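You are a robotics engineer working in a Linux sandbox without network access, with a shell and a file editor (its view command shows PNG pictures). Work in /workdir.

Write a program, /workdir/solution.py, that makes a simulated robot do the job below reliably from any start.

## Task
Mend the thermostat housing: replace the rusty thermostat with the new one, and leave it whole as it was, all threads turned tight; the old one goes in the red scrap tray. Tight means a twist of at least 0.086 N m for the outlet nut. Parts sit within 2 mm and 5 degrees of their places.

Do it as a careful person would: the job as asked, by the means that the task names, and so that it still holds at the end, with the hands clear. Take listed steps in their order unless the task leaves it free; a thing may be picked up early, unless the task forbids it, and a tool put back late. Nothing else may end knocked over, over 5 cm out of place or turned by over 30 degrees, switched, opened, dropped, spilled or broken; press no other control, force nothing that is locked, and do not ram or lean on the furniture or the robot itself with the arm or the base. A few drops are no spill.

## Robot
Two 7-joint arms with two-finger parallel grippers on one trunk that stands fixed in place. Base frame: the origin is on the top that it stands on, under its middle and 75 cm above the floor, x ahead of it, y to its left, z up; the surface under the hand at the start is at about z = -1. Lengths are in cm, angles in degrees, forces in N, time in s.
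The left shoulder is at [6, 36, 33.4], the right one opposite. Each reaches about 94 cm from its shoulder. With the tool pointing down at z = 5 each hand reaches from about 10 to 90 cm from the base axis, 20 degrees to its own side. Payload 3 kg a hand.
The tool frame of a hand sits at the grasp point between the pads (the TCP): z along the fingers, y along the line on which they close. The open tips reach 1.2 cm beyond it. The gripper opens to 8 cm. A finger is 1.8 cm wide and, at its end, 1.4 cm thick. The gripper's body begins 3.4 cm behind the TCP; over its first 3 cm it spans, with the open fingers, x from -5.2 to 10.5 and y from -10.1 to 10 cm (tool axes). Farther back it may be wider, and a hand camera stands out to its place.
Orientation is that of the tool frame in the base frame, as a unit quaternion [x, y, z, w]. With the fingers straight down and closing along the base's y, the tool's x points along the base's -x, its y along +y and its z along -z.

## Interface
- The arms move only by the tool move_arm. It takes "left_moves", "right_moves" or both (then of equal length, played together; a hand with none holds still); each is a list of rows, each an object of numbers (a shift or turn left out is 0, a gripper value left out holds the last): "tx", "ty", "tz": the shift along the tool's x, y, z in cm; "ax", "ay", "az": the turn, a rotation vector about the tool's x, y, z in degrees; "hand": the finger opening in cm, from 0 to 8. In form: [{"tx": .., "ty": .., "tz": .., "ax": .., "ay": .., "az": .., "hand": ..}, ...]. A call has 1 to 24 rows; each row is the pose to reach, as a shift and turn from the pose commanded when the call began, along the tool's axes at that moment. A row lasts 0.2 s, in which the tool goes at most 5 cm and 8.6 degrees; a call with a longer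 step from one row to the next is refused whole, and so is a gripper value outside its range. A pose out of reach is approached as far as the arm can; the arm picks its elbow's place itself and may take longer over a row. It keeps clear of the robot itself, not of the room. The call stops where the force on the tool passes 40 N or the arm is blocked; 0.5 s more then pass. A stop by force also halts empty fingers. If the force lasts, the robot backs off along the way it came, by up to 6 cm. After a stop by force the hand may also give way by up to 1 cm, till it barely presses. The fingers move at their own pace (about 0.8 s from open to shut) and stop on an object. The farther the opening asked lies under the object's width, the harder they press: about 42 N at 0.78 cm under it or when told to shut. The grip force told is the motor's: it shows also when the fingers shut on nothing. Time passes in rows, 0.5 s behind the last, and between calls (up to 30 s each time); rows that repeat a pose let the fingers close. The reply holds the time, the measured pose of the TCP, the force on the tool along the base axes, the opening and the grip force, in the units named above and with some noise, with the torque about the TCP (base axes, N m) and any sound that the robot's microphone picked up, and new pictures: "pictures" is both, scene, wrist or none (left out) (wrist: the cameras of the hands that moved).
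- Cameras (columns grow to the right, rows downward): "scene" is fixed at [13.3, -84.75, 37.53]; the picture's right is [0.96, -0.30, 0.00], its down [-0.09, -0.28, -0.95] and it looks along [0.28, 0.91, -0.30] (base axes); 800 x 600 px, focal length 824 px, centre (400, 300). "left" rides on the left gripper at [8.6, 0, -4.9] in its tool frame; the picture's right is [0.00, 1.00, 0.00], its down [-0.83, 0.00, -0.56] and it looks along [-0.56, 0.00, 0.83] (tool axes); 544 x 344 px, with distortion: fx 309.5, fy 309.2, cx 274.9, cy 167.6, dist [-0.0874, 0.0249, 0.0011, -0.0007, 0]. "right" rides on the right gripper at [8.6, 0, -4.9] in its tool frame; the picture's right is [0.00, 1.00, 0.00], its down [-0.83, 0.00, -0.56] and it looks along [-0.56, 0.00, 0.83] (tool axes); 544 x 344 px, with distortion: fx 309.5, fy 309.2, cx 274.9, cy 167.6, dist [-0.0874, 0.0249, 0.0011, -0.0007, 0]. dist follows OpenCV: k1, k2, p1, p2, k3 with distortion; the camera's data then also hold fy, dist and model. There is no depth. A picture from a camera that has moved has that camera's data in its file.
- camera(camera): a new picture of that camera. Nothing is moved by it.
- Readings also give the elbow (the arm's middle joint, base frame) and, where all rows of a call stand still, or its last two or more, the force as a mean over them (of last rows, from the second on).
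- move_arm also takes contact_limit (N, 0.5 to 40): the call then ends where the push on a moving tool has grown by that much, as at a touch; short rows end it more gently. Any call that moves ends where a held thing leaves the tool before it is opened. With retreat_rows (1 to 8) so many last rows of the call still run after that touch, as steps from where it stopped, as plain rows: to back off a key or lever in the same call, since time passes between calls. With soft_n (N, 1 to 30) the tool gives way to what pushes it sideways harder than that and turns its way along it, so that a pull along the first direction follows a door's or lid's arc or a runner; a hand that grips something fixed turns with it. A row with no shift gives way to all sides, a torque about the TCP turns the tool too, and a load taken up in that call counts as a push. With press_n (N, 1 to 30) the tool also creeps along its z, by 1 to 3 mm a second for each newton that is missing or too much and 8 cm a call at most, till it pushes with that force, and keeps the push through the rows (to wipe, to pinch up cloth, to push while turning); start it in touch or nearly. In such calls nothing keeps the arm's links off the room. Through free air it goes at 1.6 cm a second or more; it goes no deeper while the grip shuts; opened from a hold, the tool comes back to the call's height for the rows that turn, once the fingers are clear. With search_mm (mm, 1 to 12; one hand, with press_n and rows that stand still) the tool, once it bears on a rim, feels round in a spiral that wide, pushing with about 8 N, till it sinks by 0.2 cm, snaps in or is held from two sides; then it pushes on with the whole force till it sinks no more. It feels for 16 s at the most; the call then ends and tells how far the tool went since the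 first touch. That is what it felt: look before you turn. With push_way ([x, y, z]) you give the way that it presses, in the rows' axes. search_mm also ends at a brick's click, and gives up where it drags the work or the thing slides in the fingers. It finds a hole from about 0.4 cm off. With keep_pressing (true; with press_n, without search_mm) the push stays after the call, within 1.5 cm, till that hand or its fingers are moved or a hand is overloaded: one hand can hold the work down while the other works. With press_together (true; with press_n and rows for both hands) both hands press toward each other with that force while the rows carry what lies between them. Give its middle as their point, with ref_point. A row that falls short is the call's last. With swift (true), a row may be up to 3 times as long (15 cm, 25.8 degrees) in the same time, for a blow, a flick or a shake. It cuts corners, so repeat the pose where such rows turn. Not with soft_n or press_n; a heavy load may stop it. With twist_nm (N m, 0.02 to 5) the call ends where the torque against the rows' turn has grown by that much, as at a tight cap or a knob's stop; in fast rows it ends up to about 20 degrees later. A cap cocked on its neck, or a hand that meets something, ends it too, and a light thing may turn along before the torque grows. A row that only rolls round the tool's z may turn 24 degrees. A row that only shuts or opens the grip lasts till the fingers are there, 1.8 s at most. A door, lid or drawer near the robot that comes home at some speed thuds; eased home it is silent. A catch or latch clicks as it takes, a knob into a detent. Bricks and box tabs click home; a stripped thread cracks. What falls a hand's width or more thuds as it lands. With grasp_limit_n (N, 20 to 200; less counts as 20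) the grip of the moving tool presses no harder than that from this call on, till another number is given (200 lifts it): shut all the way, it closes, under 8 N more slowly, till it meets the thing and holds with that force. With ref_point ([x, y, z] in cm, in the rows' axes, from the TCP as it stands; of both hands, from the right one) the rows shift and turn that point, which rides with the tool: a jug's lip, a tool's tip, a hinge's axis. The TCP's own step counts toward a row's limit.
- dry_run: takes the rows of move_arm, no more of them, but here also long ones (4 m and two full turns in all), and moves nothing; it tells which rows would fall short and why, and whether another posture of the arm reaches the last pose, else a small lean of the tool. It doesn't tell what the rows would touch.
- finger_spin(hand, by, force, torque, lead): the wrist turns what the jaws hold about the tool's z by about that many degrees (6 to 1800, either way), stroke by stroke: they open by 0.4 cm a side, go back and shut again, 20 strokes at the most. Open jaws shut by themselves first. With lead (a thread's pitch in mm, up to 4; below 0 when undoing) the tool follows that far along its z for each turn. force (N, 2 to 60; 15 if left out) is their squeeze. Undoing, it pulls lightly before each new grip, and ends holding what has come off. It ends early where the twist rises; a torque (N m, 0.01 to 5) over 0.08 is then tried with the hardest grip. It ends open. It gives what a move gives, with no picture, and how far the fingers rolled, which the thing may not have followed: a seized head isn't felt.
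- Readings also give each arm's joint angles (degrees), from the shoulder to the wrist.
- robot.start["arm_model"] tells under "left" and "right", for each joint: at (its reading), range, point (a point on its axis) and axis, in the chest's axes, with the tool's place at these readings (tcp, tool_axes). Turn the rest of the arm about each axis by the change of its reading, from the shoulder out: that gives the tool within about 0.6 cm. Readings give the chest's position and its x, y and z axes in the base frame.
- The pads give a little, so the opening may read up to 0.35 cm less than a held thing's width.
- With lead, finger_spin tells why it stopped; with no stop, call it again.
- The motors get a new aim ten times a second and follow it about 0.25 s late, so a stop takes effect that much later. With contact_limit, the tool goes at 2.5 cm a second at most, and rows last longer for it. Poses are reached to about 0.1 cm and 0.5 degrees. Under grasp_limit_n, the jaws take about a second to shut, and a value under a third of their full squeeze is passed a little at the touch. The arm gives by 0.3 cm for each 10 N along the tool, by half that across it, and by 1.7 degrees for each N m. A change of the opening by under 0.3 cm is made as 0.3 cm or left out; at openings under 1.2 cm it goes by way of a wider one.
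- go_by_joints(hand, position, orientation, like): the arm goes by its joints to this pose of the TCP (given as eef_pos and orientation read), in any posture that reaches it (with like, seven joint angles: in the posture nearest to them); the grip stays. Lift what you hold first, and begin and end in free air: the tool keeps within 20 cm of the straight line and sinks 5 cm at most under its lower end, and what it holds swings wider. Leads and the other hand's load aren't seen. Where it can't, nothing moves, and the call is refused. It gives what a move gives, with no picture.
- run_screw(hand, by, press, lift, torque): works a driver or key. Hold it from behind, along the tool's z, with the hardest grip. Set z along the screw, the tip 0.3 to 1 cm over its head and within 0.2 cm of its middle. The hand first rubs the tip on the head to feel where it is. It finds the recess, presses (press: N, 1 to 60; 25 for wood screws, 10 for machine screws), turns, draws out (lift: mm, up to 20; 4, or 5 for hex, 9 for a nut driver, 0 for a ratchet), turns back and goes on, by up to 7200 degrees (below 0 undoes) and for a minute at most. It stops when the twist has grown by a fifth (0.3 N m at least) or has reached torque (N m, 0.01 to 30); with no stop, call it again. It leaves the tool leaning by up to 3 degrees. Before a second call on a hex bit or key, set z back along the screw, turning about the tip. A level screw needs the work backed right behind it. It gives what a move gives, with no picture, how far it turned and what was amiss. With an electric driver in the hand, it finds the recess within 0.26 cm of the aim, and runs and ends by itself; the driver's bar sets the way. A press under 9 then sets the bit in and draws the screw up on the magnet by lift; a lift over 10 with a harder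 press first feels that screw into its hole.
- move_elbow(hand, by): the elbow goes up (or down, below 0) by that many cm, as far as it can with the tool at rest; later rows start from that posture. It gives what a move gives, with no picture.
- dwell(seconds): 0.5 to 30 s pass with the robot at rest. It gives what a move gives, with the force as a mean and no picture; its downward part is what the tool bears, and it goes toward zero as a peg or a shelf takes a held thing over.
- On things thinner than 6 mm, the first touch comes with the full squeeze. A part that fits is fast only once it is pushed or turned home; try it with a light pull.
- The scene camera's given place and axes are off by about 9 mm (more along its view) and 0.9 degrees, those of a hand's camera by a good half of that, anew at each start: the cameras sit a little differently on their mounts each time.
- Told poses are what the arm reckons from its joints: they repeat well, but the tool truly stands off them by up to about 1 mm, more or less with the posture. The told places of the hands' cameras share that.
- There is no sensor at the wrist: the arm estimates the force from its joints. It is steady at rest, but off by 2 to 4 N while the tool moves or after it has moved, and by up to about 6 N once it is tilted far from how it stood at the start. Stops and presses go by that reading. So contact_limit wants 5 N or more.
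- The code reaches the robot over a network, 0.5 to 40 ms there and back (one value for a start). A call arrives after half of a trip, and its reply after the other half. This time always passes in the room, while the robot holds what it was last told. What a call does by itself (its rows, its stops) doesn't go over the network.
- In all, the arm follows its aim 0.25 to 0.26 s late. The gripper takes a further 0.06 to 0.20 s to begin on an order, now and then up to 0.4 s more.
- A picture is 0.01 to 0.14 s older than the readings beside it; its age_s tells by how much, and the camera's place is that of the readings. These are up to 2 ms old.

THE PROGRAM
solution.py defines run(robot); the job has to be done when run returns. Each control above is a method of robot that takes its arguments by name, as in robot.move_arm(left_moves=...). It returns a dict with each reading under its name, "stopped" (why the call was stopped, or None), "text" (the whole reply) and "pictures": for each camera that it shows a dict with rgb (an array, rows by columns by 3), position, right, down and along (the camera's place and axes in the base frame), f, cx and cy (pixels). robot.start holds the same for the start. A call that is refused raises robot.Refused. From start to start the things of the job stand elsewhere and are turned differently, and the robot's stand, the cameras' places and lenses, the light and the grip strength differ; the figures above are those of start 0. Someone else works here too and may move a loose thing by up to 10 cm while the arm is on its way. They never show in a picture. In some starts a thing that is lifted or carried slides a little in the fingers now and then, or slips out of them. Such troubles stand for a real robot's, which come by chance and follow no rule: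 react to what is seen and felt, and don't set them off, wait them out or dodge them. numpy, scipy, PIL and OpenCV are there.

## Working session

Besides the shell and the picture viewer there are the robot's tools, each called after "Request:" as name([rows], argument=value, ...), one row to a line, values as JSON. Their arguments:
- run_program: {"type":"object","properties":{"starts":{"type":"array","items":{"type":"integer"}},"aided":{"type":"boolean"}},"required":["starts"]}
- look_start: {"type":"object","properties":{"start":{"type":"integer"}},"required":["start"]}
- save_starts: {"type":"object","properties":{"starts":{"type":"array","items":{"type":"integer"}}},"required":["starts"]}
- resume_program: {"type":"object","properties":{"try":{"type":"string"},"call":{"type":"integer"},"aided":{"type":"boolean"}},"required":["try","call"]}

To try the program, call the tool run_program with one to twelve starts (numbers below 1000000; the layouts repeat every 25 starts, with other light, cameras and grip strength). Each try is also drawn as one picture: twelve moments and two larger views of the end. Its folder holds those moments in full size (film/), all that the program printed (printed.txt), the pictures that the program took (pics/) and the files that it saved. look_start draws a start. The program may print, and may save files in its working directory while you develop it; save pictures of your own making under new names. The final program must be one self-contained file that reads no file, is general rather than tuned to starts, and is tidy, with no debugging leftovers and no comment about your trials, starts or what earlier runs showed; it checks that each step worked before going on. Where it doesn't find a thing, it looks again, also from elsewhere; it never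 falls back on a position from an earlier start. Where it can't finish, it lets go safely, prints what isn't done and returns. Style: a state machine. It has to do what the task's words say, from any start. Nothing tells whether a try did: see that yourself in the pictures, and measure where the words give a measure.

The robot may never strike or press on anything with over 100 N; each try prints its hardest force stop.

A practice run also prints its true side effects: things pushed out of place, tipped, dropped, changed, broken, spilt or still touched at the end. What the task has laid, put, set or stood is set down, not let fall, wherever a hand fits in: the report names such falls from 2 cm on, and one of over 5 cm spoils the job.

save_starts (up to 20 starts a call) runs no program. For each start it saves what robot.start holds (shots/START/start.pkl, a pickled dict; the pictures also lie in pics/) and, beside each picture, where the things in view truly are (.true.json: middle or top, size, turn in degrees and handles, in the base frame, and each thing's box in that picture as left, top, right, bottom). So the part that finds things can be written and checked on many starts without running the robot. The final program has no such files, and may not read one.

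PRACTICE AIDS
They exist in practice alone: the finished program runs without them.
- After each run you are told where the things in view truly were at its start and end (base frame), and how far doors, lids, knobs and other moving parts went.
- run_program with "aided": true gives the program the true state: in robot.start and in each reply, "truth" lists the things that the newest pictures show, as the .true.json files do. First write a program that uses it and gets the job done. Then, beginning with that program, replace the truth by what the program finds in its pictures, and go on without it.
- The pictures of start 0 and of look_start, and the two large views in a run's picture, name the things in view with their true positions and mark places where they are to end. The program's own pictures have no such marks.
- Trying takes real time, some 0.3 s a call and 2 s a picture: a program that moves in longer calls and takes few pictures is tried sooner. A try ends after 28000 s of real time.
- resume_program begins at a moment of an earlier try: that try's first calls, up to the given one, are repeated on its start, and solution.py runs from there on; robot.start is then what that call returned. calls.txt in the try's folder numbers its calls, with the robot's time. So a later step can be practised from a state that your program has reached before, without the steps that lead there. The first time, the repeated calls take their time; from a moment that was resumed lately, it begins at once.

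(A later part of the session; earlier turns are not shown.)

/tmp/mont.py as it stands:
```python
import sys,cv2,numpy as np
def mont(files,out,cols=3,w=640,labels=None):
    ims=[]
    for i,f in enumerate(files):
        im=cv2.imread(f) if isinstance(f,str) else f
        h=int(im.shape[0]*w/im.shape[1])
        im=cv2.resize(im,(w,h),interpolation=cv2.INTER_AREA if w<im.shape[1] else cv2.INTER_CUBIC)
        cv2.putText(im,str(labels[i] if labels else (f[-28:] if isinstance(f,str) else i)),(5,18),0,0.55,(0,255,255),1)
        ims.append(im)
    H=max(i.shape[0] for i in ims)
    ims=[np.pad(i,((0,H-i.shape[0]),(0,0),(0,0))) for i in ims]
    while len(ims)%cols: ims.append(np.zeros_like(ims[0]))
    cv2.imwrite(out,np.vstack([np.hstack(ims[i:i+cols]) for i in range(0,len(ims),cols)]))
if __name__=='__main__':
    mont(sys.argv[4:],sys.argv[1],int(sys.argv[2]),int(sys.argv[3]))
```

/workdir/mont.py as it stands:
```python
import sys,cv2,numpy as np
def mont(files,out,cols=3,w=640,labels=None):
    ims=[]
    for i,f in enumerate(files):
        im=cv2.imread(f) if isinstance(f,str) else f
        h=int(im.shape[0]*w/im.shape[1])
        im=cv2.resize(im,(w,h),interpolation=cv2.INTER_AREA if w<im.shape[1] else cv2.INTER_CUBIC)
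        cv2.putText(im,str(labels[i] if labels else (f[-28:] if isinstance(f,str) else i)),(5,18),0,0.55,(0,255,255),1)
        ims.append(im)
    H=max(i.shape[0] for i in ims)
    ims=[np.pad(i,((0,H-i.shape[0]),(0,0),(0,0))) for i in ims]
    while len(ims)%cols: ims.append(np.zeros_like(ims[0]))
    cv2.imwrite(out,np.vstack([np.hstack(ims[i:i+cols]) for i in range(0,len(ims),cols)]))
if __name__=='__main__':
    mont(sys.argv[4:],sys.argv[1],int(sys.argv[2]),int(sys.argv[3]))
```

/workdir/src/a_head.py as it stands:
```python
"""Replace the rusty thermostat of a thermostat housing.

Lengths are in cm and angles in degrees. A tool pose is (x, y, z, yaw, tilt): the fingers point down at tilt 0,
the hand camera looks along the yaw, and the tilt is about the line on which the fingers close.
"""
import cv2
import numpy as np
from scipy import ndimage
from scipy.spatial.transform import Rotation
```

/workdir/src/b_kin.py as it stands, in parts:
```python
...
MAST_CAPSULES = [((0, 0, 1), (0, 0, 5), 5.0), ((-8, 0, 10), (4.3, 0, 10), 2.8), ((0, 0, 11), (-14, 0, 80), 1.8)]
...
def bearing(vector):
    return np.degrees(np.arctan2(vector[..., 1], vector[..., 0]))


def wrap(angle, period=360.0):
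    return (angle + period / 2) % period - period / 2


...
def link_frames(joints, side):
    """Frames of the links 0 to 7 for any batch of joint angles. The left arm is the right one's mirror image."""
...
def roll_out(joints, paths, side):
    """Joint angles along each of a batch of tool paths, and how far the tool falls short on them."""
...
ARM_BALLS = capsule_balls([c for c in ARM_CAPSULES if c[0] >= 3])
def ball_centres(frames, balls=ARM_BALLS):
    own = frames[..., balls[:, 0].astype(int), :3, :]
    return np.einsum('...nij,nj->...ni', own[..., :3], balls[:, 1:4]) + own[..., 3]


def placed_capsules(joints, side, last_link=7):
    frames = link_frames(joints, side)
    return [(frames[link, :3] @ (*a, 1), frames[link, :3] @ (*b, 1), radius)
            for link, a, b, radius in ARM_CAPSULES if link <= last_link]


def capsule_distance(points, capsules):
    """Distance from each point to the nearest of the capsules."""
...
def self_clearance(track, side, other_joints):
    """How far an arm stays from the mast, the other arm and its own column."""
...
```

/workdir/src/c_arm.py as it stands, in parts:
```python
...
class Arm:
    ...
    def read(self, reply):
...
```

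```bash
cd /workdir; ls -la --time-style=full-iso runs/019*/printed.txt | awk '{print $7,$9}' | sort | cut -c1-8,19-; python3 - <<'EOF'
import pickle,sys
from mont import mont
ims=[];lab=[]
for s in (4,23,22,13):
    S=pickle.load(open(f'runs/019_start{s}/shots.pkl','rb'))
    for i in (0,1,2,3,5,7): ims.append(S[i]['pic']['rgb'][...,::-1].copy()); lab.append(f'{s} {i}')
mont(ims,'view/m.png',6,330,lab)
P=pickle.load(open('runs/019_start4/probes.pkl','rb'))
for p in P[:7]: print(p[0][-1].round(),p[1][:700])
EOF
```

```text
00:52:48 runs/019_start1/printed.txt
00:52:50 runs/019_start4/printed.txt
00:52:51 runs/019_start23/printed.txt
00:52:54 runs/019_start7/printed.txt
00:53:00 runs/019_start22/printed.txt
00:53:00 runs/019_start15/printed.txt
00:53:00 runs/019_start3/printed.txt
00:53:02 runs/019_start13/printed.txt
00:53:06 runs/019_start21/printed.txt
00:53:08 runs/019_start38/printed.txt
00:53:09 runs/019_start24/printed.txt
00:53:11 runs/019_start57/printed.txt
[  10.   -6.    3. -210.    0.] every row is in reach
[   5.   11.    3. -189.   40.] left hand would fall short: row 20, 21, 22, 23, 24 (row 20: the arm would meet the robot's body; short by 1.5 cm and 0.0 degrees; no clear posture reaches the last pose from here; it does with the tool turned by [-19.0, -18.0, -14.0] degrees about the base axes)
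[ 14.  -4.   3. -26.   0.] every row is in reach
[  20.  -11.    3. -204.    0.] every row is in reach
[   5.   33.    3. -191.   20.] left hand would fall short: row 9, 10, 11, 12, 13, 14, 15, 16, 17, 18, 19, 20, 21, 22, 23, 24 (row 9: the arm would meet the robot's body; short by 1.8 cm and 0.0 degrees; no clear posture reaches the last pose from here)
[  10.   30.    3. -193.   40.] left hand would fall short: row 8, 9, 10, 11, 12, 13, 14, 15, 16, 17, 18, 19, 20, 21, 22, 23, 24 (row 8: joint 4 at its end (1 is at the shoulder); short by 0.6 cm and 0.0 degrees; no clear posture reaches the last pose from here)
[  12.  -28.    3. -214.  -40.] left hand would fall short: row 16, 17, 18, 19, 20, 21, 22, 23, 24 (row 16: the arm would meet the other arm; short by 2.5 cm and 0.0 degrees; no clear posture reaches the last pose from here)
```

View /workdir/view/m.png

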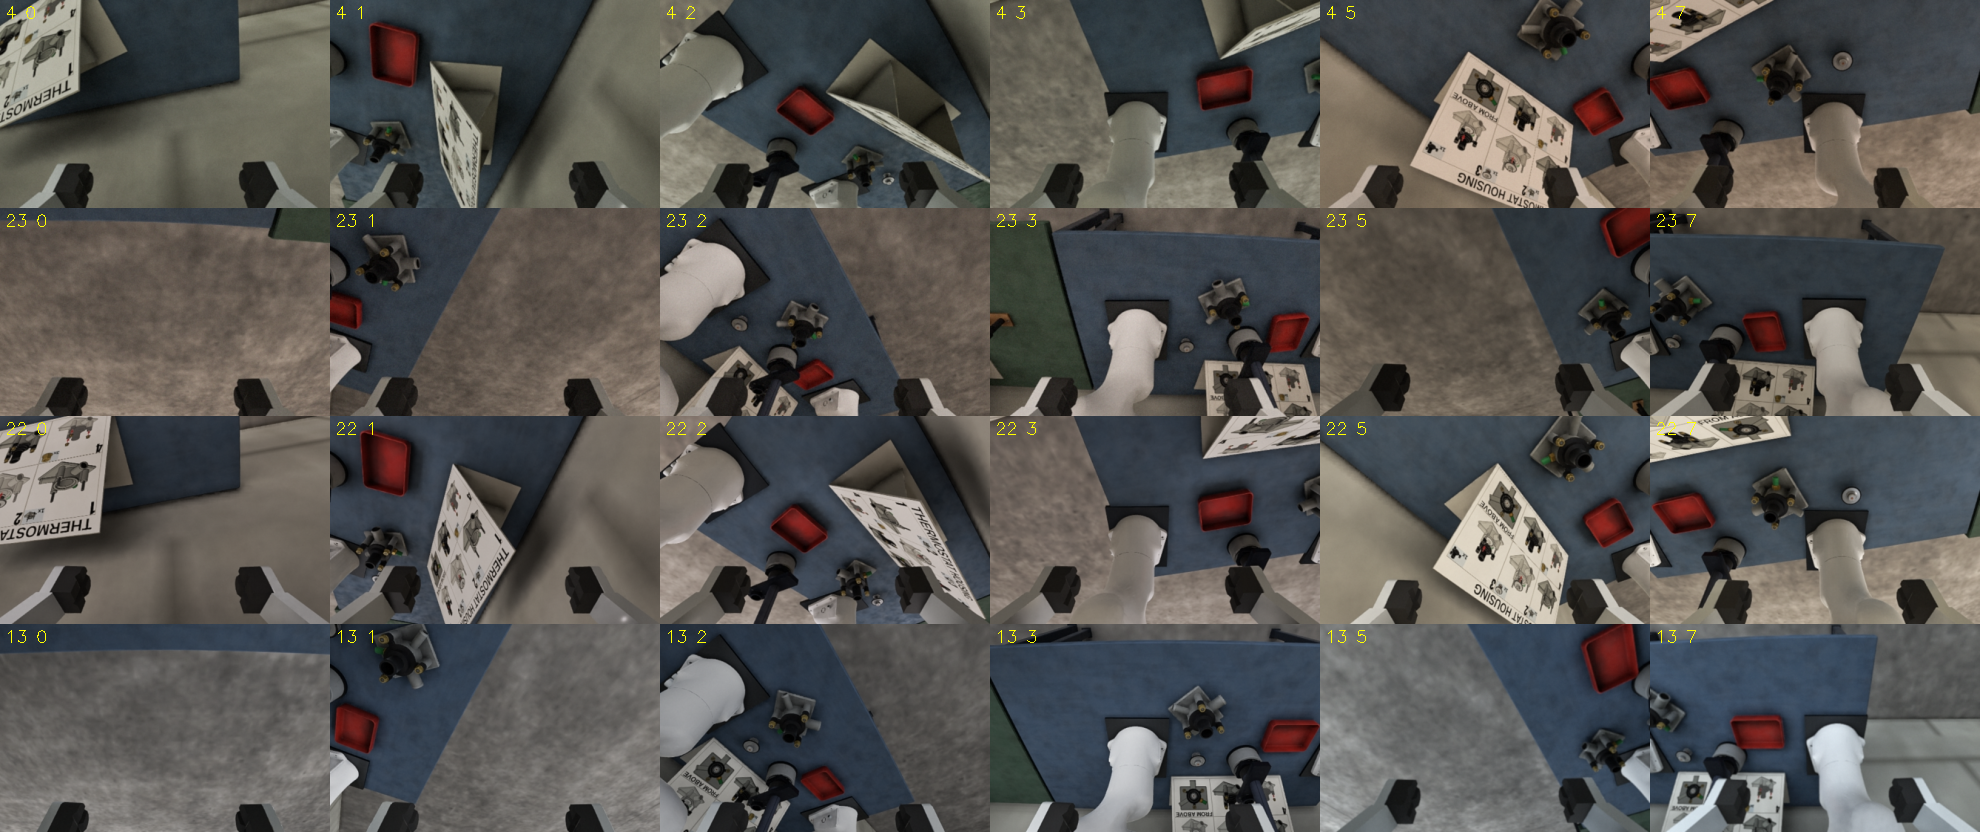

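```bash
cd /workdir && cat > /tmp/probe.py <<'EOF'
import pickle,glob,re,collections
exec(open('/workdir/src/a_head.py').read()+open('/workdir/src/b_kin.py').read())
np.set_printoptions(precision=1,suppress=True,linewidth=200)
P=[p for f in glob.glob('/workdir/runs/019*/probes.pkl') for p in pickle.load(open(f,'rb'))]
ok=[];edge=[];why=collections.Counter()
for poses,text,q0,qo in P:
    if text.startswith('refused'): why['refused']+=1; continue
    t0=link_frames(q0,'left')[7]
    start=np.array([*t0[:3,3],bearing(t0[:3,1])-90,0]); start[3]=wrap(start[3]+90)-90
    full=np.vstack([start,poses]); fine=np.concatenate([np.linspace(a,b,5)[1:] for a,b in zip(full[:-1],full[1:])])
    m=re.search(r'\(row (\d+): ([^;]*); short by ([\d.]+) cm and ([\d.]+)',text)
    if m:
        k=int(m[1]); why[m[2]]+=1
        d=np.linalg.norm(full[k,:3]-full[k-1,:3]); s=np.clip(1-float(m[3])/d,0,1)
        fine=np.vstack([fine[:4*(k-1)],full[k-1]+s*(full[k]-full[k-1])])
    q,short=roll_out(q0,fine[None],'left'); q=q[0]
    if m:
        edge.append((q[-1],qo,m[2],fine[-1])); q=q[:-5]
    ok+=[(x,qo) for x in q[3::4]]
print(why,len(ok))
pickle.dump((ok,edge),open('/tmp/probe.pkl','wb'))
EOF
python3 /tmp/probe.py; cat > /tmp/probe2.py <<'EOF'
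import pickle,collections
exec(open('/workdir/src/a_head.py').read()+open('/workdir/src/b_kin.py').read())
np.set_printoptions(precision=1,suppress=True,linewidth=200)
ok,edge=pickle.load(open('/tmp/probe.pkl','rb'))
def pair(q,qo):
    c=ball_centres(link_frames(q,'left'))
    caps=[(f'mast{i}',k) for i,k in enumerate(MAST_CAPSULES)]+[(f'oth{i}',k) for i,k in enumerate(placed_capsules(qo,'right',3))]+[(f'own{i}',k) for i,k in enumerate(placed_capsules(q,'left',1))]
    D=np.array([capsule_distance(c,[k])-ARM_BALLS[:,4]+(100*(ARM_BALLS[:,0]<6) if n[:3]=='own' else 0) for n,k in caps])
    i,j=np.unravel_index(D.argmin(),D.shape)
    b=ARM_BALLS[j]; nm=f'L{int(b[0])}'+('' if b[0]<7 else ('cam' if b[1]>8 else f'hand{b[3]:.0f}'))
    return (caps[i][0],nm),D.min()
E=collections.defaultdict(list);O=collections.defaultdict(list)
for q,qo,w,p in edge:
    if 'meet' in w: k,d=pair(q,qo); E[k].append(d)
    else: E[(w[:8],'')].append(q[int(w[6])-1] if w.startswith('joint') else 0)
for q,qo in ok[::1]:
    if self_clearance(q,'left',qo)[0]<4: k,d=pair(q,qo); O[k].append(d)
for k in sorted(set(E)|set(O)):
    print(k,len(E[k]),np.percentile(E[k],[0,10,50,90,100]) if E[k] else '', '| ok',len(O[k]),np.sort(O[k])[:4])
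EOF
python3 /tmp/probe2.py
```

```text
Counter({"the arm would meet the robot's body": 218, 'the arm would meet the other arm': 179, 'joint 2, 4 at its end (1 is at the shoulder)': 125, 'joint 4 at its end (1 is at the shoulder)': 54, 'joint 4, 7 at its end (1 is at the shoulder)': 7, 'the arm is stretched': 5, 'joint 4, 5 at its end (1 is at the shoulder)': 3, 'joint 2, 4, 7 at its end (1 is at the shoulder)': 1}) 13174
('joint 2,', '') 126 [-51.9 -49.7 -43.6 -35.7 -30.4] | ok 0 []
('joint 4 ', '') 54 [173.8 174.  174.  174.  174. ] | ok 0 []
('joint 4,', '') 10 [174. 174. 174. 174. 174.] | ok 0 []
('mast0', 'L7cam') 0  | ok 1 [-0.6]
('mast0', 'L7hand-6') 0  | ok 2 [2.  3.2]
('mast1', 'L6') 0  | ok 4 [1.4 1.8 3.3 3.5]
('mast1', 'L7cam') 3 [-4.1 -3.6 -1.5 -1.2 -1.2] | ok 78 [-3.4 -3.  -2.9 -2.6]
('mast1', 'L7hand-12') 0  | ok 6 [1.3 1.9 2.  2. ]
('mast1', 'L7hand-6') 17 [-3.1 -2.3 -0.1  2.5  5.9] | ok 168 [-3.6 -3.5 -3.1 -2.9]
('mast1', 'L7hand-9') 4 [-2.2 -1.9  1.  11.3 14.7] | ok 62 [-3.2 -2.9 -2.3 -1.8]
('mast2', 'L4') 4 [-1.  -0.9 -0.7 -0.2 -0.1] | ok 15 [-0.5 -0.   0.5  0.5]
('mast2', 'L5') 47 [-4.6 -2.5 -0.4  2.2 19.6] | ok 377 [-3.5 -3.3 -3.1 -3. ]
('mast2', 'L6') 15 [-1.  -1.  -0.8  2.2  4.1] | ok 87 [-0.7 -0.4  0.   0.2]
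('mast2', 'L7cam') 10 [-1.2 -0.8 -0.1  0.2  0.3] | ok 32 [0.4 1.1 1.3 1.3]
('mast2', 'L7hand-12') 0  | ok 5 [0.8 0.9 1.  2. ]
('mast2', 'L7hand-6') 13 [-3.5 -1.6 -0.1  0.4  1.8] | ok 31 [-0.3  0.   0.3  0.8]
('mast2', 'L7hand-9') 11 [-3.9 -2.5 -0.2  0.5  4.5] | ok 55 [-4.1 -4.1 -2.9 -2.1]
('oth0', 'L7hand-6') 0  | ok 1 [2.7]
('oth1', 'L5') 0  | ok 1 [3.1]
('oth1', 'L7cam') 5 [0.5 0.6 1.3 3.7 4. ] | ok 3 [3.2 3.5 3.7]
('oth1', 'L7hand-6') 32 [-0.3 -0.2  0.4  2.8  3.8] | ok 10 [2.  2.4 2.6 2.7]
('oth1', 'L7hand-9') 17 [-0.8  0.1  0.5  1.6  2.2] | ok 15 [2.8 2.9 3.  3.2]
('oth2', 'L7hand-9') 2 [1.2 1.2 1.3 1.4 1.5] | ok 0 []
('oth3', 'L5') 41 [-3.8 -2.2 -0.5  1.3  2.8] | ok 73 [-1.1 -0.6 -0.4 -0.3]
('oth3', 'L6') 45 [-0.   0.5  1.7  2.3  2.6] | ok 25 [0.3 1.6 2.2 2.7]
('oth3', 'L7cam') 0  | ok 2 [1.4 2.8]
('oth3', 'L7hand-12') 9 [-1.3 -1.   0.   0.8  1.1] | ok 12 [0.5 1.1 1.8 2. ]
('oth3', 'L7hand-9') 27 [-0.3 -0.1  1.1  2.2  2.9] | ok 60 [1.5 2.  2.  2. ]
('oth4', 'L5') 2 [1.5 1.6 2.3 2.9 3.1] | ok 0 []
('oth4', 'L6') 15 [0.  0.1 0.8 1.7 2.8] | ok 7 [2.  2.1 2.4 2.5]
('own1', 'L7cam') 0  | ok 13 [2.8 2.8 2.9 3.3]
('own1', 'L7hand-6') 9 [ 5.7  7.5  8.4 11.3 11.3] | ok 0 []
('own1', 'L7hand-9') 1 [12.5 12.5 12.5 12.5 12.5] | ok 0 []
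('own2', 'L7cam') 8 [ 2.8  3.3  8.6 13.4 13.6] | ok 0 []
('own2', 'L7hand-6') 2 [ 7.7  8.   9.2 10.4 10.8] | ok 0 []
('own2', 'L7hand-9') 8 [-5.2  5.6 12.2 12.8 13.4] | ok 0 []
('own3', 'L6') 27 [ 5.3  8.3 12.4 13.8 14.4] | ok 0 []
('own3', 'L7cam') 7 [ 5.3  7.   9.  12.4 12.6] | ok 0 []
('own3', 'L7hand-6') 0  | ok 1 [0.9]
('own3', 'L7hand-9') 16 [ 8.  10.4 11.3 12.5 14. ] | ok 0 []
('the arm ', '') 5 [0. 0. 0. 0. 0.] | ok 0 []
```

```bash
cd /workdir && cat >> /tmp/probe2.py <<'EOF'
print()
n=0
for q,qo,w,p in edge:
    if 'meet' in w:
        k,d=pair(q,qo)
        if d>4.2:
            n+=1
            if n%4==0: print(k,round(d,1),q,p,w[-10:])
Q=np.array([q for q,_ in ok]); print(np.percentile(Q,[0,0.5,2,98,99.5,100],axis=0))
EOF
python3 /tmp/probe2.py | tail -30
```

```text
('own3', 'L7cam') 7 [ 5.3  7.   9.  12.4 12.6] | ok 0 []
('own3', 'L7hand-6') 0  | ok 1 [0.9]
('own3', 'L7hand-9') 16 [ 8.  10.4 11.3 12.5 14. ] | ok 0 []
('the arm ', '') 5 [0. 0. 0. 0. 0.] | ok 0 []

('own2', 'L7hand-9') 12.6 [ 67.3 -36.7  -9.7 174.   -9.4  38.1 -88.6] [  19.1   12.6   17.6 -155.5    0. ] bot's body
('own2', 'L7cam') 13.6 [ 56.  -46.6  -6.3 174.   -6.2  47.5 -36.8] [ 21.8  15.9  20.3 -92.6   0. ] bot's body
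('own3', 'L7cam') 11.3 [ 43.1 -99.   17.2 174.   45.7  56.6 -44.9] [ 22.7  12.9  17.1 -75.7 -40. ] bot's body
('own3', 'L7hand-9') 12.6 [  67.2  -44.8  -15.3  174.   -15.    46.  -125.2] [  20.1   14.3   19.7 -191.9    0. ] bot's body
('own3', 'L7hand-9') 14.0 [ 63.7 -41.7  -4.5 174.   -4.4  42.9 -50.7] [  18.9   13.1   19.1 -114.2    0. ] bot's body
('own3', 'L6') 13.3 [  71.3  -38.6  -17.8  174.   -17.2   40.3 -149.6] [  19.7   13.    18.  -220.     0. ] bot's body
('own3', 'L6') 12.3 [  60.8  -42.4  -26.   174.   -25.    44.3 -162.8] [  25.3   18.    18.7 -222.2    0. ] bot's body
('own1', 'L7hand-6') 8.0 [ 39.5 -23.   -9.2 174.   30.8  55.9  23.3] [15.7 21.3 12.4 16.4 40. ] bot's body
('own2', 'L7hand-9') 13.4 [ 57.8 -36.1  -9.5 174.   -9.2  37.6 -68.6] [  22.8   14.9   17.5 -126.     0. ] bot's body
('own3', 'L7hand-9') 10.4 [ 65.3 -46.3   1.2 174.  -19.9  57.9 -50. ] [  19.    18.    19.3 -128.3   20. ] bot's body
('own3', 'L6') 10.6 [  52.5  -32.1  -38.7  174.   -32.5   54.6 -174.6] [  25.1   29.3   13.3 -221.2  -20. ] bot's body
('own3', 'L6') 13.8 [ 49.3 -42.7  11.5 174.  -10.   27.1  46.9] [ 24.2  10.6  22.1 -20.3 -20. ] bot's body
('own3', 'L6') 8.4 [  35.4  -41.8  -52.2  174.   -27.8   78.8 -156.2] [  17.7   36.6   15.  -177.1  -40. ] bot's body
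('own1', 'L7hand-6') 11.3 [ 60.2 -32.7  -1.3 174.  -26.7  46.4 -45.7] [  21.5   17.5   16.  -125.4   20. ] bot's body
('own3', 'L7hand-9') 12.3 [ 53.8 -45.  -11.6 174.  -11.4  46.2 -61. ] [  24.    17.5   19.9 -114.4    0. ] bot's body
('own3', 'L7hand-9') 11.4 [  62.2  -44.4  -14.2  174.   -13.9   45.7 -102. ] [  21.8   15.4   19.7 -163.7    0. ] bot's body
('own1', 'L7hand-6') 5.7 [ 61.6 -55.9  86.2 174.   42.1  73.4 119. ] [  3.2  21.4  12.3  36.7 -40. ] bot's body
('own3', 'L7hand-9') 10.4 [ 65.4 -46.   -1.9 174.  -25.9  54.6 -60.7] [  20.7   16.8   20.2 -141.4   20. ] bot's body
('own2', 'L7hand-6') 10.8 [ 50.5 -42.4  -8.1 174.  -26.7  57.7 -40.8] [  24.7   23.7   18.4 -103.    20. ] bot's body
[[ -70.7  -99.  -136.5   55.9 -149.4  -33.  -209. ]
 [ -21.4  -46.8 -101.4   90.  -102.5  -33.  -174.8]
 [  13.   -34.9  -50.4  107.5  -72.    -9.8 -164.4]
 [ 105.5   33.    55.3  174.    53.6   86.3  112.3]
 [ 164.    43.7  102.3  174.    82.3   92.2  119. ]
 [ 164.    64.3  133.   174.   126.   107.   119. ]]
```

```bash
cd /workdir && python3 - <<'EOF'
import pickle,numpy as np,cv2
from mont import mont
S=pickle.load(open('runs/011_start0/shots.pkl','rb'));T=pickle.load(open('runs/015_start0/shots.pkl','rb'));U=pickle.load(open('runs/013_start0/shots.pkl','rb'))
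print({k:v for k,v in S[0]['pic'].items() if k!='rgb'}, S[0]['pos'])
for t in S[0]['truth']: print(t)
def crop(s,x,y,w=180,h=150): return s['pic']['rgb'][y:y+h,x:x+w,::-1].copy()
mont([crop(S[48],182,140),crop(T[2],182,185),crop(T[14],200,130),crop(T[15],182,194),crop(S[5],182,194),crop(S[0],20,194),crop(S[2],364,194),crop(U[9],182,110),crop(S[14],182,194)],'view/m.png',3,630)
EOF
```

```text
{'position': array([13.07, -3.32, 17.46]), 'right': array([ 0.3393,  0.9407, -0.0033]), 'down': array([ 0.7799, -0.2794,  0.56  ]), 'along': array([ 0.5259, -0.1926, -0.8285]), 'f': 309.5, 'cx': 274.9, 'cy': 167.6, 'fy': 309.2, 'dist': array([-0.0874,  0.0249,  0.0011, -0.0007,  0.    ]), 'model': 'radial', 'age_s': 0.115} [21.21 -6.25 12.53]
{'name': 'thermostat housing', 'centre': [20.7, -6.7, 3.2], 'size': [13.9, 13.7, 8.3], 'yaw': -86.0, 'tilt': 0, 'foot_top_z': [-1.0, 7.3]}
{'name': 'new thermostat', 'centre': [22.6, -26.7, 1.1], 'size': [5.4, 5.4, 4.1], 'yaw': 70.0, 'tilt': 0, 'foot_top_z': [-1.0, 3.2]}
{'name': 'water outlet', 'centre': [22.5, -6.2, 7.2], 'size': [10.6, 9.4, 6.0], 'yaw': -86.0, 'tilt': 0, 'foot_top_z': [4.2, 10.2]}
{'name': 'outlet nut', 'centre': [26.3, -5.9, 6.8], 'size': [1.7, 1.7, 1.1], 'yaw': -86.0, 'tilt': 0, 'foot_top_z': [6.2, 7.3]}
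{'name': 'outlet nut', 'centre': [18.5, -2.1, 6.8], 'size': [1.7, 1.7, 1.1], 'yaw': -86.0, 'tilt': 0, 'foot_top_z': [6.2, 7.3]}
{'name': 'outlet nut', 'centre': [19.1, -10.7, 6.8], 'size': [1.7, 1.7, 1.1], 'yaw': -86.0, 'tilt': 0, 'foot_top_z': [6.2, 7.3]}
{'name': 'scrap', 'top': [17.3, 9.8, -0.6], 'size': [14.4, 10.4], 'yaw': -78.0}
{'name': 'red scrap tray', 'centre': [17.3, 9.8, 0.5], 'size': [15.0, 11.0, 3.0], 'yaw': -78.0, 'tilt': 0, 'foot_top_z': [-1.0, 2.0]}
{'name': 'leaflet', 'centre': [49.9, -9.6, 12.3], 'size': [42.0, 19.3, 26.5], 'yaw': -67.0, 'tilt': 0, 'foot_top_z': [-1.0, 25.6]}
```

View /workdir/view/m.png

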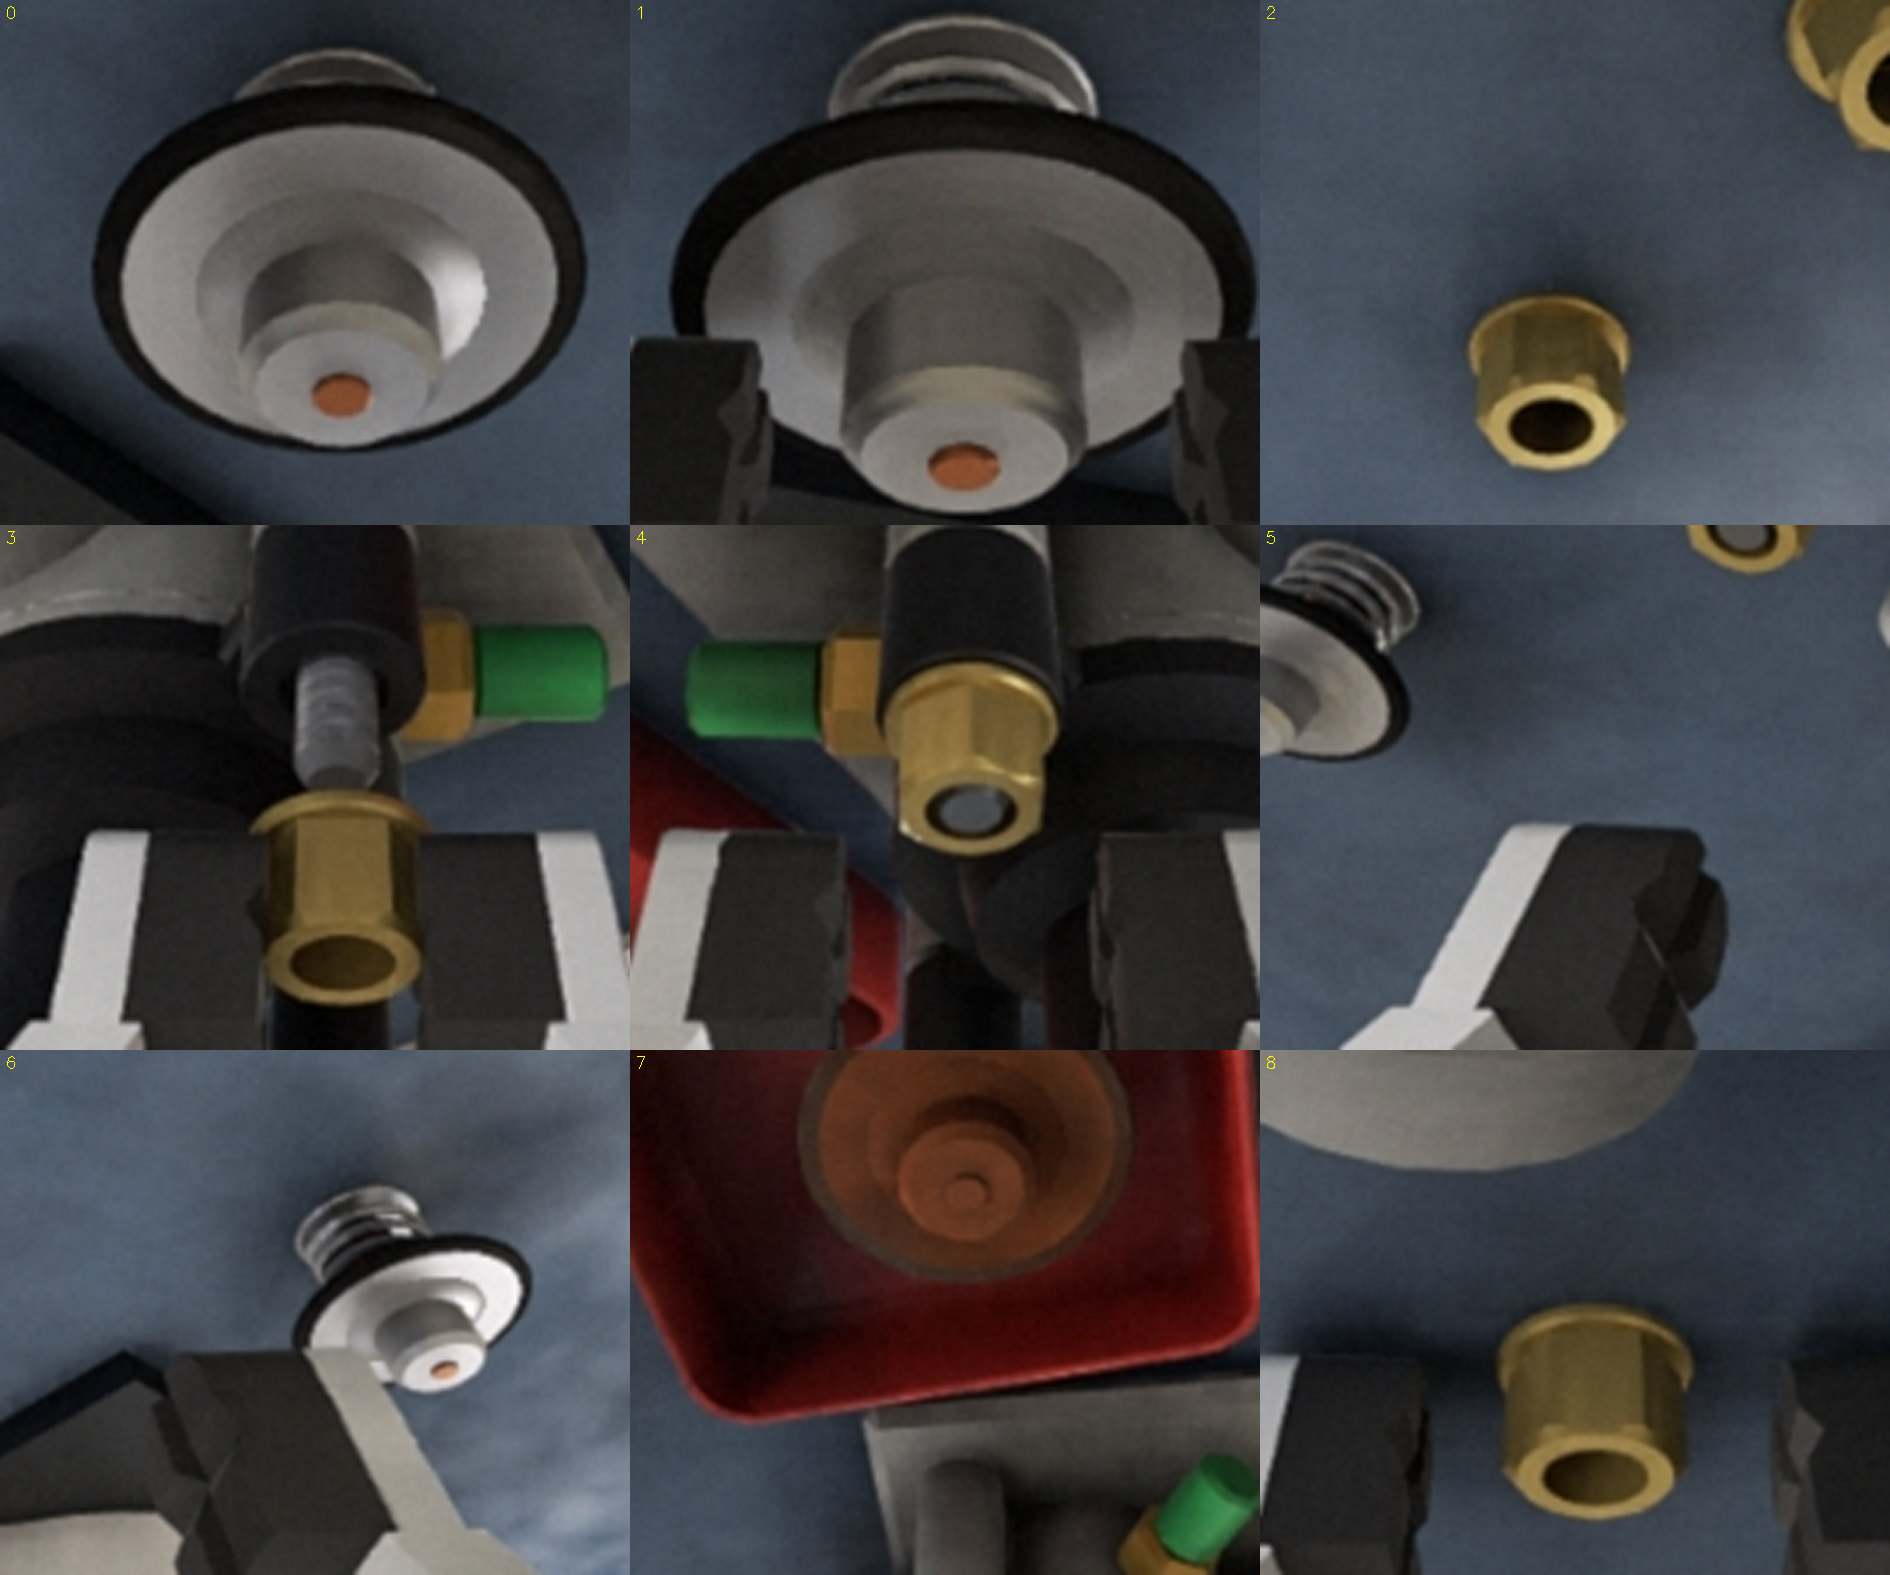

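```bash
cd /workdir && python3 - <<'EOF'
import pickle,glob,numpy as np,cv2
np.set_printoptions(precision=2,suppress=True,linewidth=220)
def feat(c): c=np.log(np.asarray(c,float)+4); return np.array([c[0]-c[1],c[2]-c[1],c.mean()])
def proj(p,X):
    d=np.array(X)-p['position']; z=d@p['along']; x,y=d@p['right']/z,d@p['down']/z; r=x*x+y*y; k=1+p['dist'][0]*r+p['dist'][1]*r*r
    return int(round(p['cx']+p['f']*x*k)),int(round(p['cy']+p['fy']*y*k))
for f in sorted(glob.glob('runs/019*/shots.pkl')):
    S=pickle.load(open(f,'rb'))
    for i in (1,3,7):
        p=S[i]['pic']; im=p['rgb'].astype(float)
        wl=np.median(im[300:315,83:88].reshape(-1,3),0); wr=np.median(im[300:315,465:470].reshape(-1,3),0); pad=np.median(im[300:320,105:120].reshape(-1,3),0)
        L=np.log(cv2.blur(im,(5,5))+4); bl=L[...,2]-L[...,0]; m=(bl>np.percentile(bl,93)-0.12)&(L.mean(2)>3.2)
        print(f[9:16],i,'white',feat(wl),feat(wr),'pad',feat(pad),'table',feat(np.median(im[m],0)),round(m.mean(),2),'mean',feat(im.mean((0,1))))
EOF
```

```text
start1/ 1 white [-0.01 -0.03  4.93] [-0.01 -0.04  4.76] pad [ 0.04 -0.04  3.3 ] table [-0.18  0.16  4.2 ] 0.38 mean [-0.02  0.01  4.46]
start1/ 3 white [ 0.01 -0.08  4.61] [ 0.   -0.07  4.76] pad [ 0.   -0.07  3.41] table [-0.18  0.16  4.21] 0.4 mean [-0.01  0.02  4.48]
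start1/ 7 white [ 0.03 -0.1   4.93] [ 0.07 -0.08  5.06] pad [ 0.08 -0.12  3.54] table [-0.15  0.14  4.3 ] 0.48 mean [-0.02  0.01  4.49]
start13 1 white [-0.03  0.    4.98] [ 0.02 -0.01  4.94] pad [0.   0.   3.47] table [-0.22  0.22  4.19] 0.23 mean [0.   0.02 4.51]
start13 3 white [-0.02  0.01  5.35] [ 0.01 -0.03  5.11] pad [0.   0.02 3.84] table [-0.2   0.21  4.27] 0.53 mean [-0.08  0.09  4.39]
start13 7 white [-0.06  0.03  5.42] [-0.05  0.04  5.34] pad [-0.07  0.05  4.82] table [-0.25  0.23  4.35] 0.33 mean [-0.07  0.07  4.62]
start15 1 white [ 0.02 -0.03  4.18] [ 0.02 -0.1   4.87] pad [ 0.03 -0.08  3.65] table [-0.18  0.12  4.27] 0.42 mean [-0.02 -0.02  4.53]
start15 3 white [ 0.03 -0.2   4.07] [ 0.02 -0.06  5.17] pad [ 0.05 -0.13  3.66] table [-0.18  0.12  4.36] 0.31 mean [ 0.01 -0.04  4.69]
start15 7 white [ 0.1  -0.08  3.62] [ 0.09 -0.13  4.73] pad [ 0.13 -0.15  3.36] table [-0.09  0.11  4.28] 0.48 mean [ 0.05 -0.01  4.5 ]
start21 1 white [ 0.01 -0.06  4.92] [ 0.02 -0.07  4.66] pad [ 0.04 -0.08  3.2 ] table [-0.15  0.12  4.01] 0.33 mean [ 0.02 -0.05  4.36]
start21 3 white [ 0.04 -0.14  4.55] [ 0.02 -0.11  4.52] pad [ 0.04 -0.14  3.1 ] table [-0.15  0.12  4.01] 0.3 mean [ 0.03 -0.05  4.35]
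start21 7 white [ 0.1  -0.13  4.87] [ 0.06 -0.14  4.71] pad [ 0.05 -0.14  4.74] table [-0.13  0.09  4.18] 0.45 mean [ 0.01 -0.04  4.4 ]
start22 1 white [ 0.06 -0.09  4.41] [ 0.04 -0.05  4.57] pad [0.06 0.   3.91] table [-0.14  0.14  4.13] 0.31 mean [ 0.05 -0.01  4.42]
start22 3 white [ 0.04 -0.04  4.93] [ 0.04 -0.08  4.61] pad [ 0.05 -0.03  3.59] table [-0.15  0.14  4.19] 0.3 mean [ 0.05 -0.01  4.52]
start22 7 white [0.03 0.   3.51] [ 0.09 -0.17  3.44] pad [ 0.08 -0.15  3.56] table [-0.13  0.1   4.4 ] 0.47 mean [ 0.01 -0.02  4.59]
start23 1 white [ 0.04 -0.09  4.66] [ 0.11 -0.11  4.76] pad [ 0.1  -0.11  3.33] table [-0.13  0.14  4.08] 0.22 mean [ 0.08 -0.06  4.39]
start23 3 white [ 0.04 -0.03  5.05] [ 0.09 -0.1   5.05] pad [ 0.09 -0.07  3.79] table [-0.13  0.14  4.22] 0.37 mean [ 0.   -0.03  4.33]
start23 7 white [ 0.04 -0.07  4.63] [ 0.03 -0.06  5.21] pad [ 0.09 -0.13  3.45] table [-0.13  0.11  4.06] 0.38 mean [ 0.02 -0.04  4.32]
start24 1 white [-0.02  0.03  5.04] [-0.03  0.02  4.92] pad [ 0.   -0.04  4.45] table [-0.18  0.21  4.22] 0.36 mean [-0.02  0.04  4.56]
start24 3 white [ 0.   -0.05  4.8 ] [-0.01 -0.02  4.83] pad [-0.01  0.02  5.  ] table [-0.2   0.2   4.29] 0.36 mean [-0.01  0.05  4.56]
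start24 7 white [ 0.   -0.06  3.85] [ 0.   -0.05  4.71] pad [ 0.04 -0.04  3.33] table [-0.18  0.2   4.23] 0.46 mean [-0.07  0.06  4.41]
start3/ 1 white [-0.16 -0.13  4.55] [-0.01 -0.03  5.09] pad [-0.   -0.06  4.83] table [-0.17  0.16  4.41] 0.37 mean [-0.03  0.    4.76]
start3/ 3 white [ 0.04 -0.06  5.06] [ 0.   -0.11  4.9 ] pad [-0.   -0.04  5.04] table [-0.18  0.15  4.35] 0.46 mean [-0.02  0.02  4.57]
start3/ 7 white [-0.03 -0.08  4.85] [-0.02 -0.09  4.93] pad [ 0.   -0.15  3.56] table [-0.18  0.15  4.43] 0.42 mean [-0.09 -0.    4.58]
start38 1 white [-0.09  0.11  4.52] [ 0.02 -0.07  4.78] pad [ 0.03 -0.11  3.65] table [-0.17  0.13  4.25] 0.41 mean [-0.01 -0.01  4.5 ]
start38 3 white [ 0.05 -0.09  4.85] [ 0.02 -0.1   4.75] pad [ 0.03 -0.12  3.55] table [-0.16  0.14  4.21] 0.33 mean [ 0.02 -0.02  4.49]
start38 7 white [ 0.1  -0.15  4.91] [ 0.13 -0.11  5.11] pad [ 0.1  -0.1   5.06] table [-0.07  0.09  4.36] 0.51 mean [ 0.06 -0.03  4.56]
start4/ 1 white [-0.01 -0.08  4.91] [-0.02 -0.1   4.59] pad [ 0.   -0.15  3.32] table [-0.2   0.1   4.06] 0.37 mean [-0.02 -0.06  4.33]
start4/ 3 white [-0.02 -0.13  4.57] [-0.01 -0.13  4.54] pad [ 0.04 -0.17  3.17] table [-0.19  0.1   4.13] 0.3 mean [-0.   -0.07  4.45]
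start4/ 7 white [ 0.16 -0.24  3.31] [ 0.13 -0.14  4.96] pad [ 0.15 -0.18  3.39] table [-0.08  0.07  4.19] 0.45 mean [ 0.08 -0.06  4.42]
start57 1 white [-0.02 -0.05  4.8 ] [-0.01 -0.06  4.41] pad [-0.02 -0.01  5.  ] table [-0.19  0.16  4.07] 0.2 mean [ 0.02 -0.04  4.43]
start57 3 white [-0.01 -0.02  5.24] [ 0.   -0.04  5.01] pad [-0.01 -0.04  4.79] table [-0.18  0.15  4.18] 0.47 mean [-0.06  0.02  4.37]
start57 7 white [-0.09  0.01  5.22] [-0.05 -0.07  4.74] pad [-0.07  0.    3.74] table [-0.28  0.19  4.03] 0.28 mean [-0.08  0.01  4.34]
start7/ 1 white [-0.03 -0.01  5.12] [ 0.01 -0.07  4.73] pad [-0.03 -0.05  3.66] table [-0.22 -0.16  4.08] 0.62 mean [-0.05 -0.1   4.49]
start7/ 3 white [-0.01 -0.09  4.97] [ 0.02 -0.06  5.09] pad [ 0.   -0.14  3.62] table [-0.19  0.16  4.5 ] 0.08 mean [-0.06 -0.08  4.57]
start7/ 7 white [ 0.   -0.13  3.18] [ 0.04 -0.08  4.69] pad [ 0.04 -0.07  3.32] table [-0.22 -0.2   3.89] 0.42 mean [-0.02 -0.14  4.35]
```

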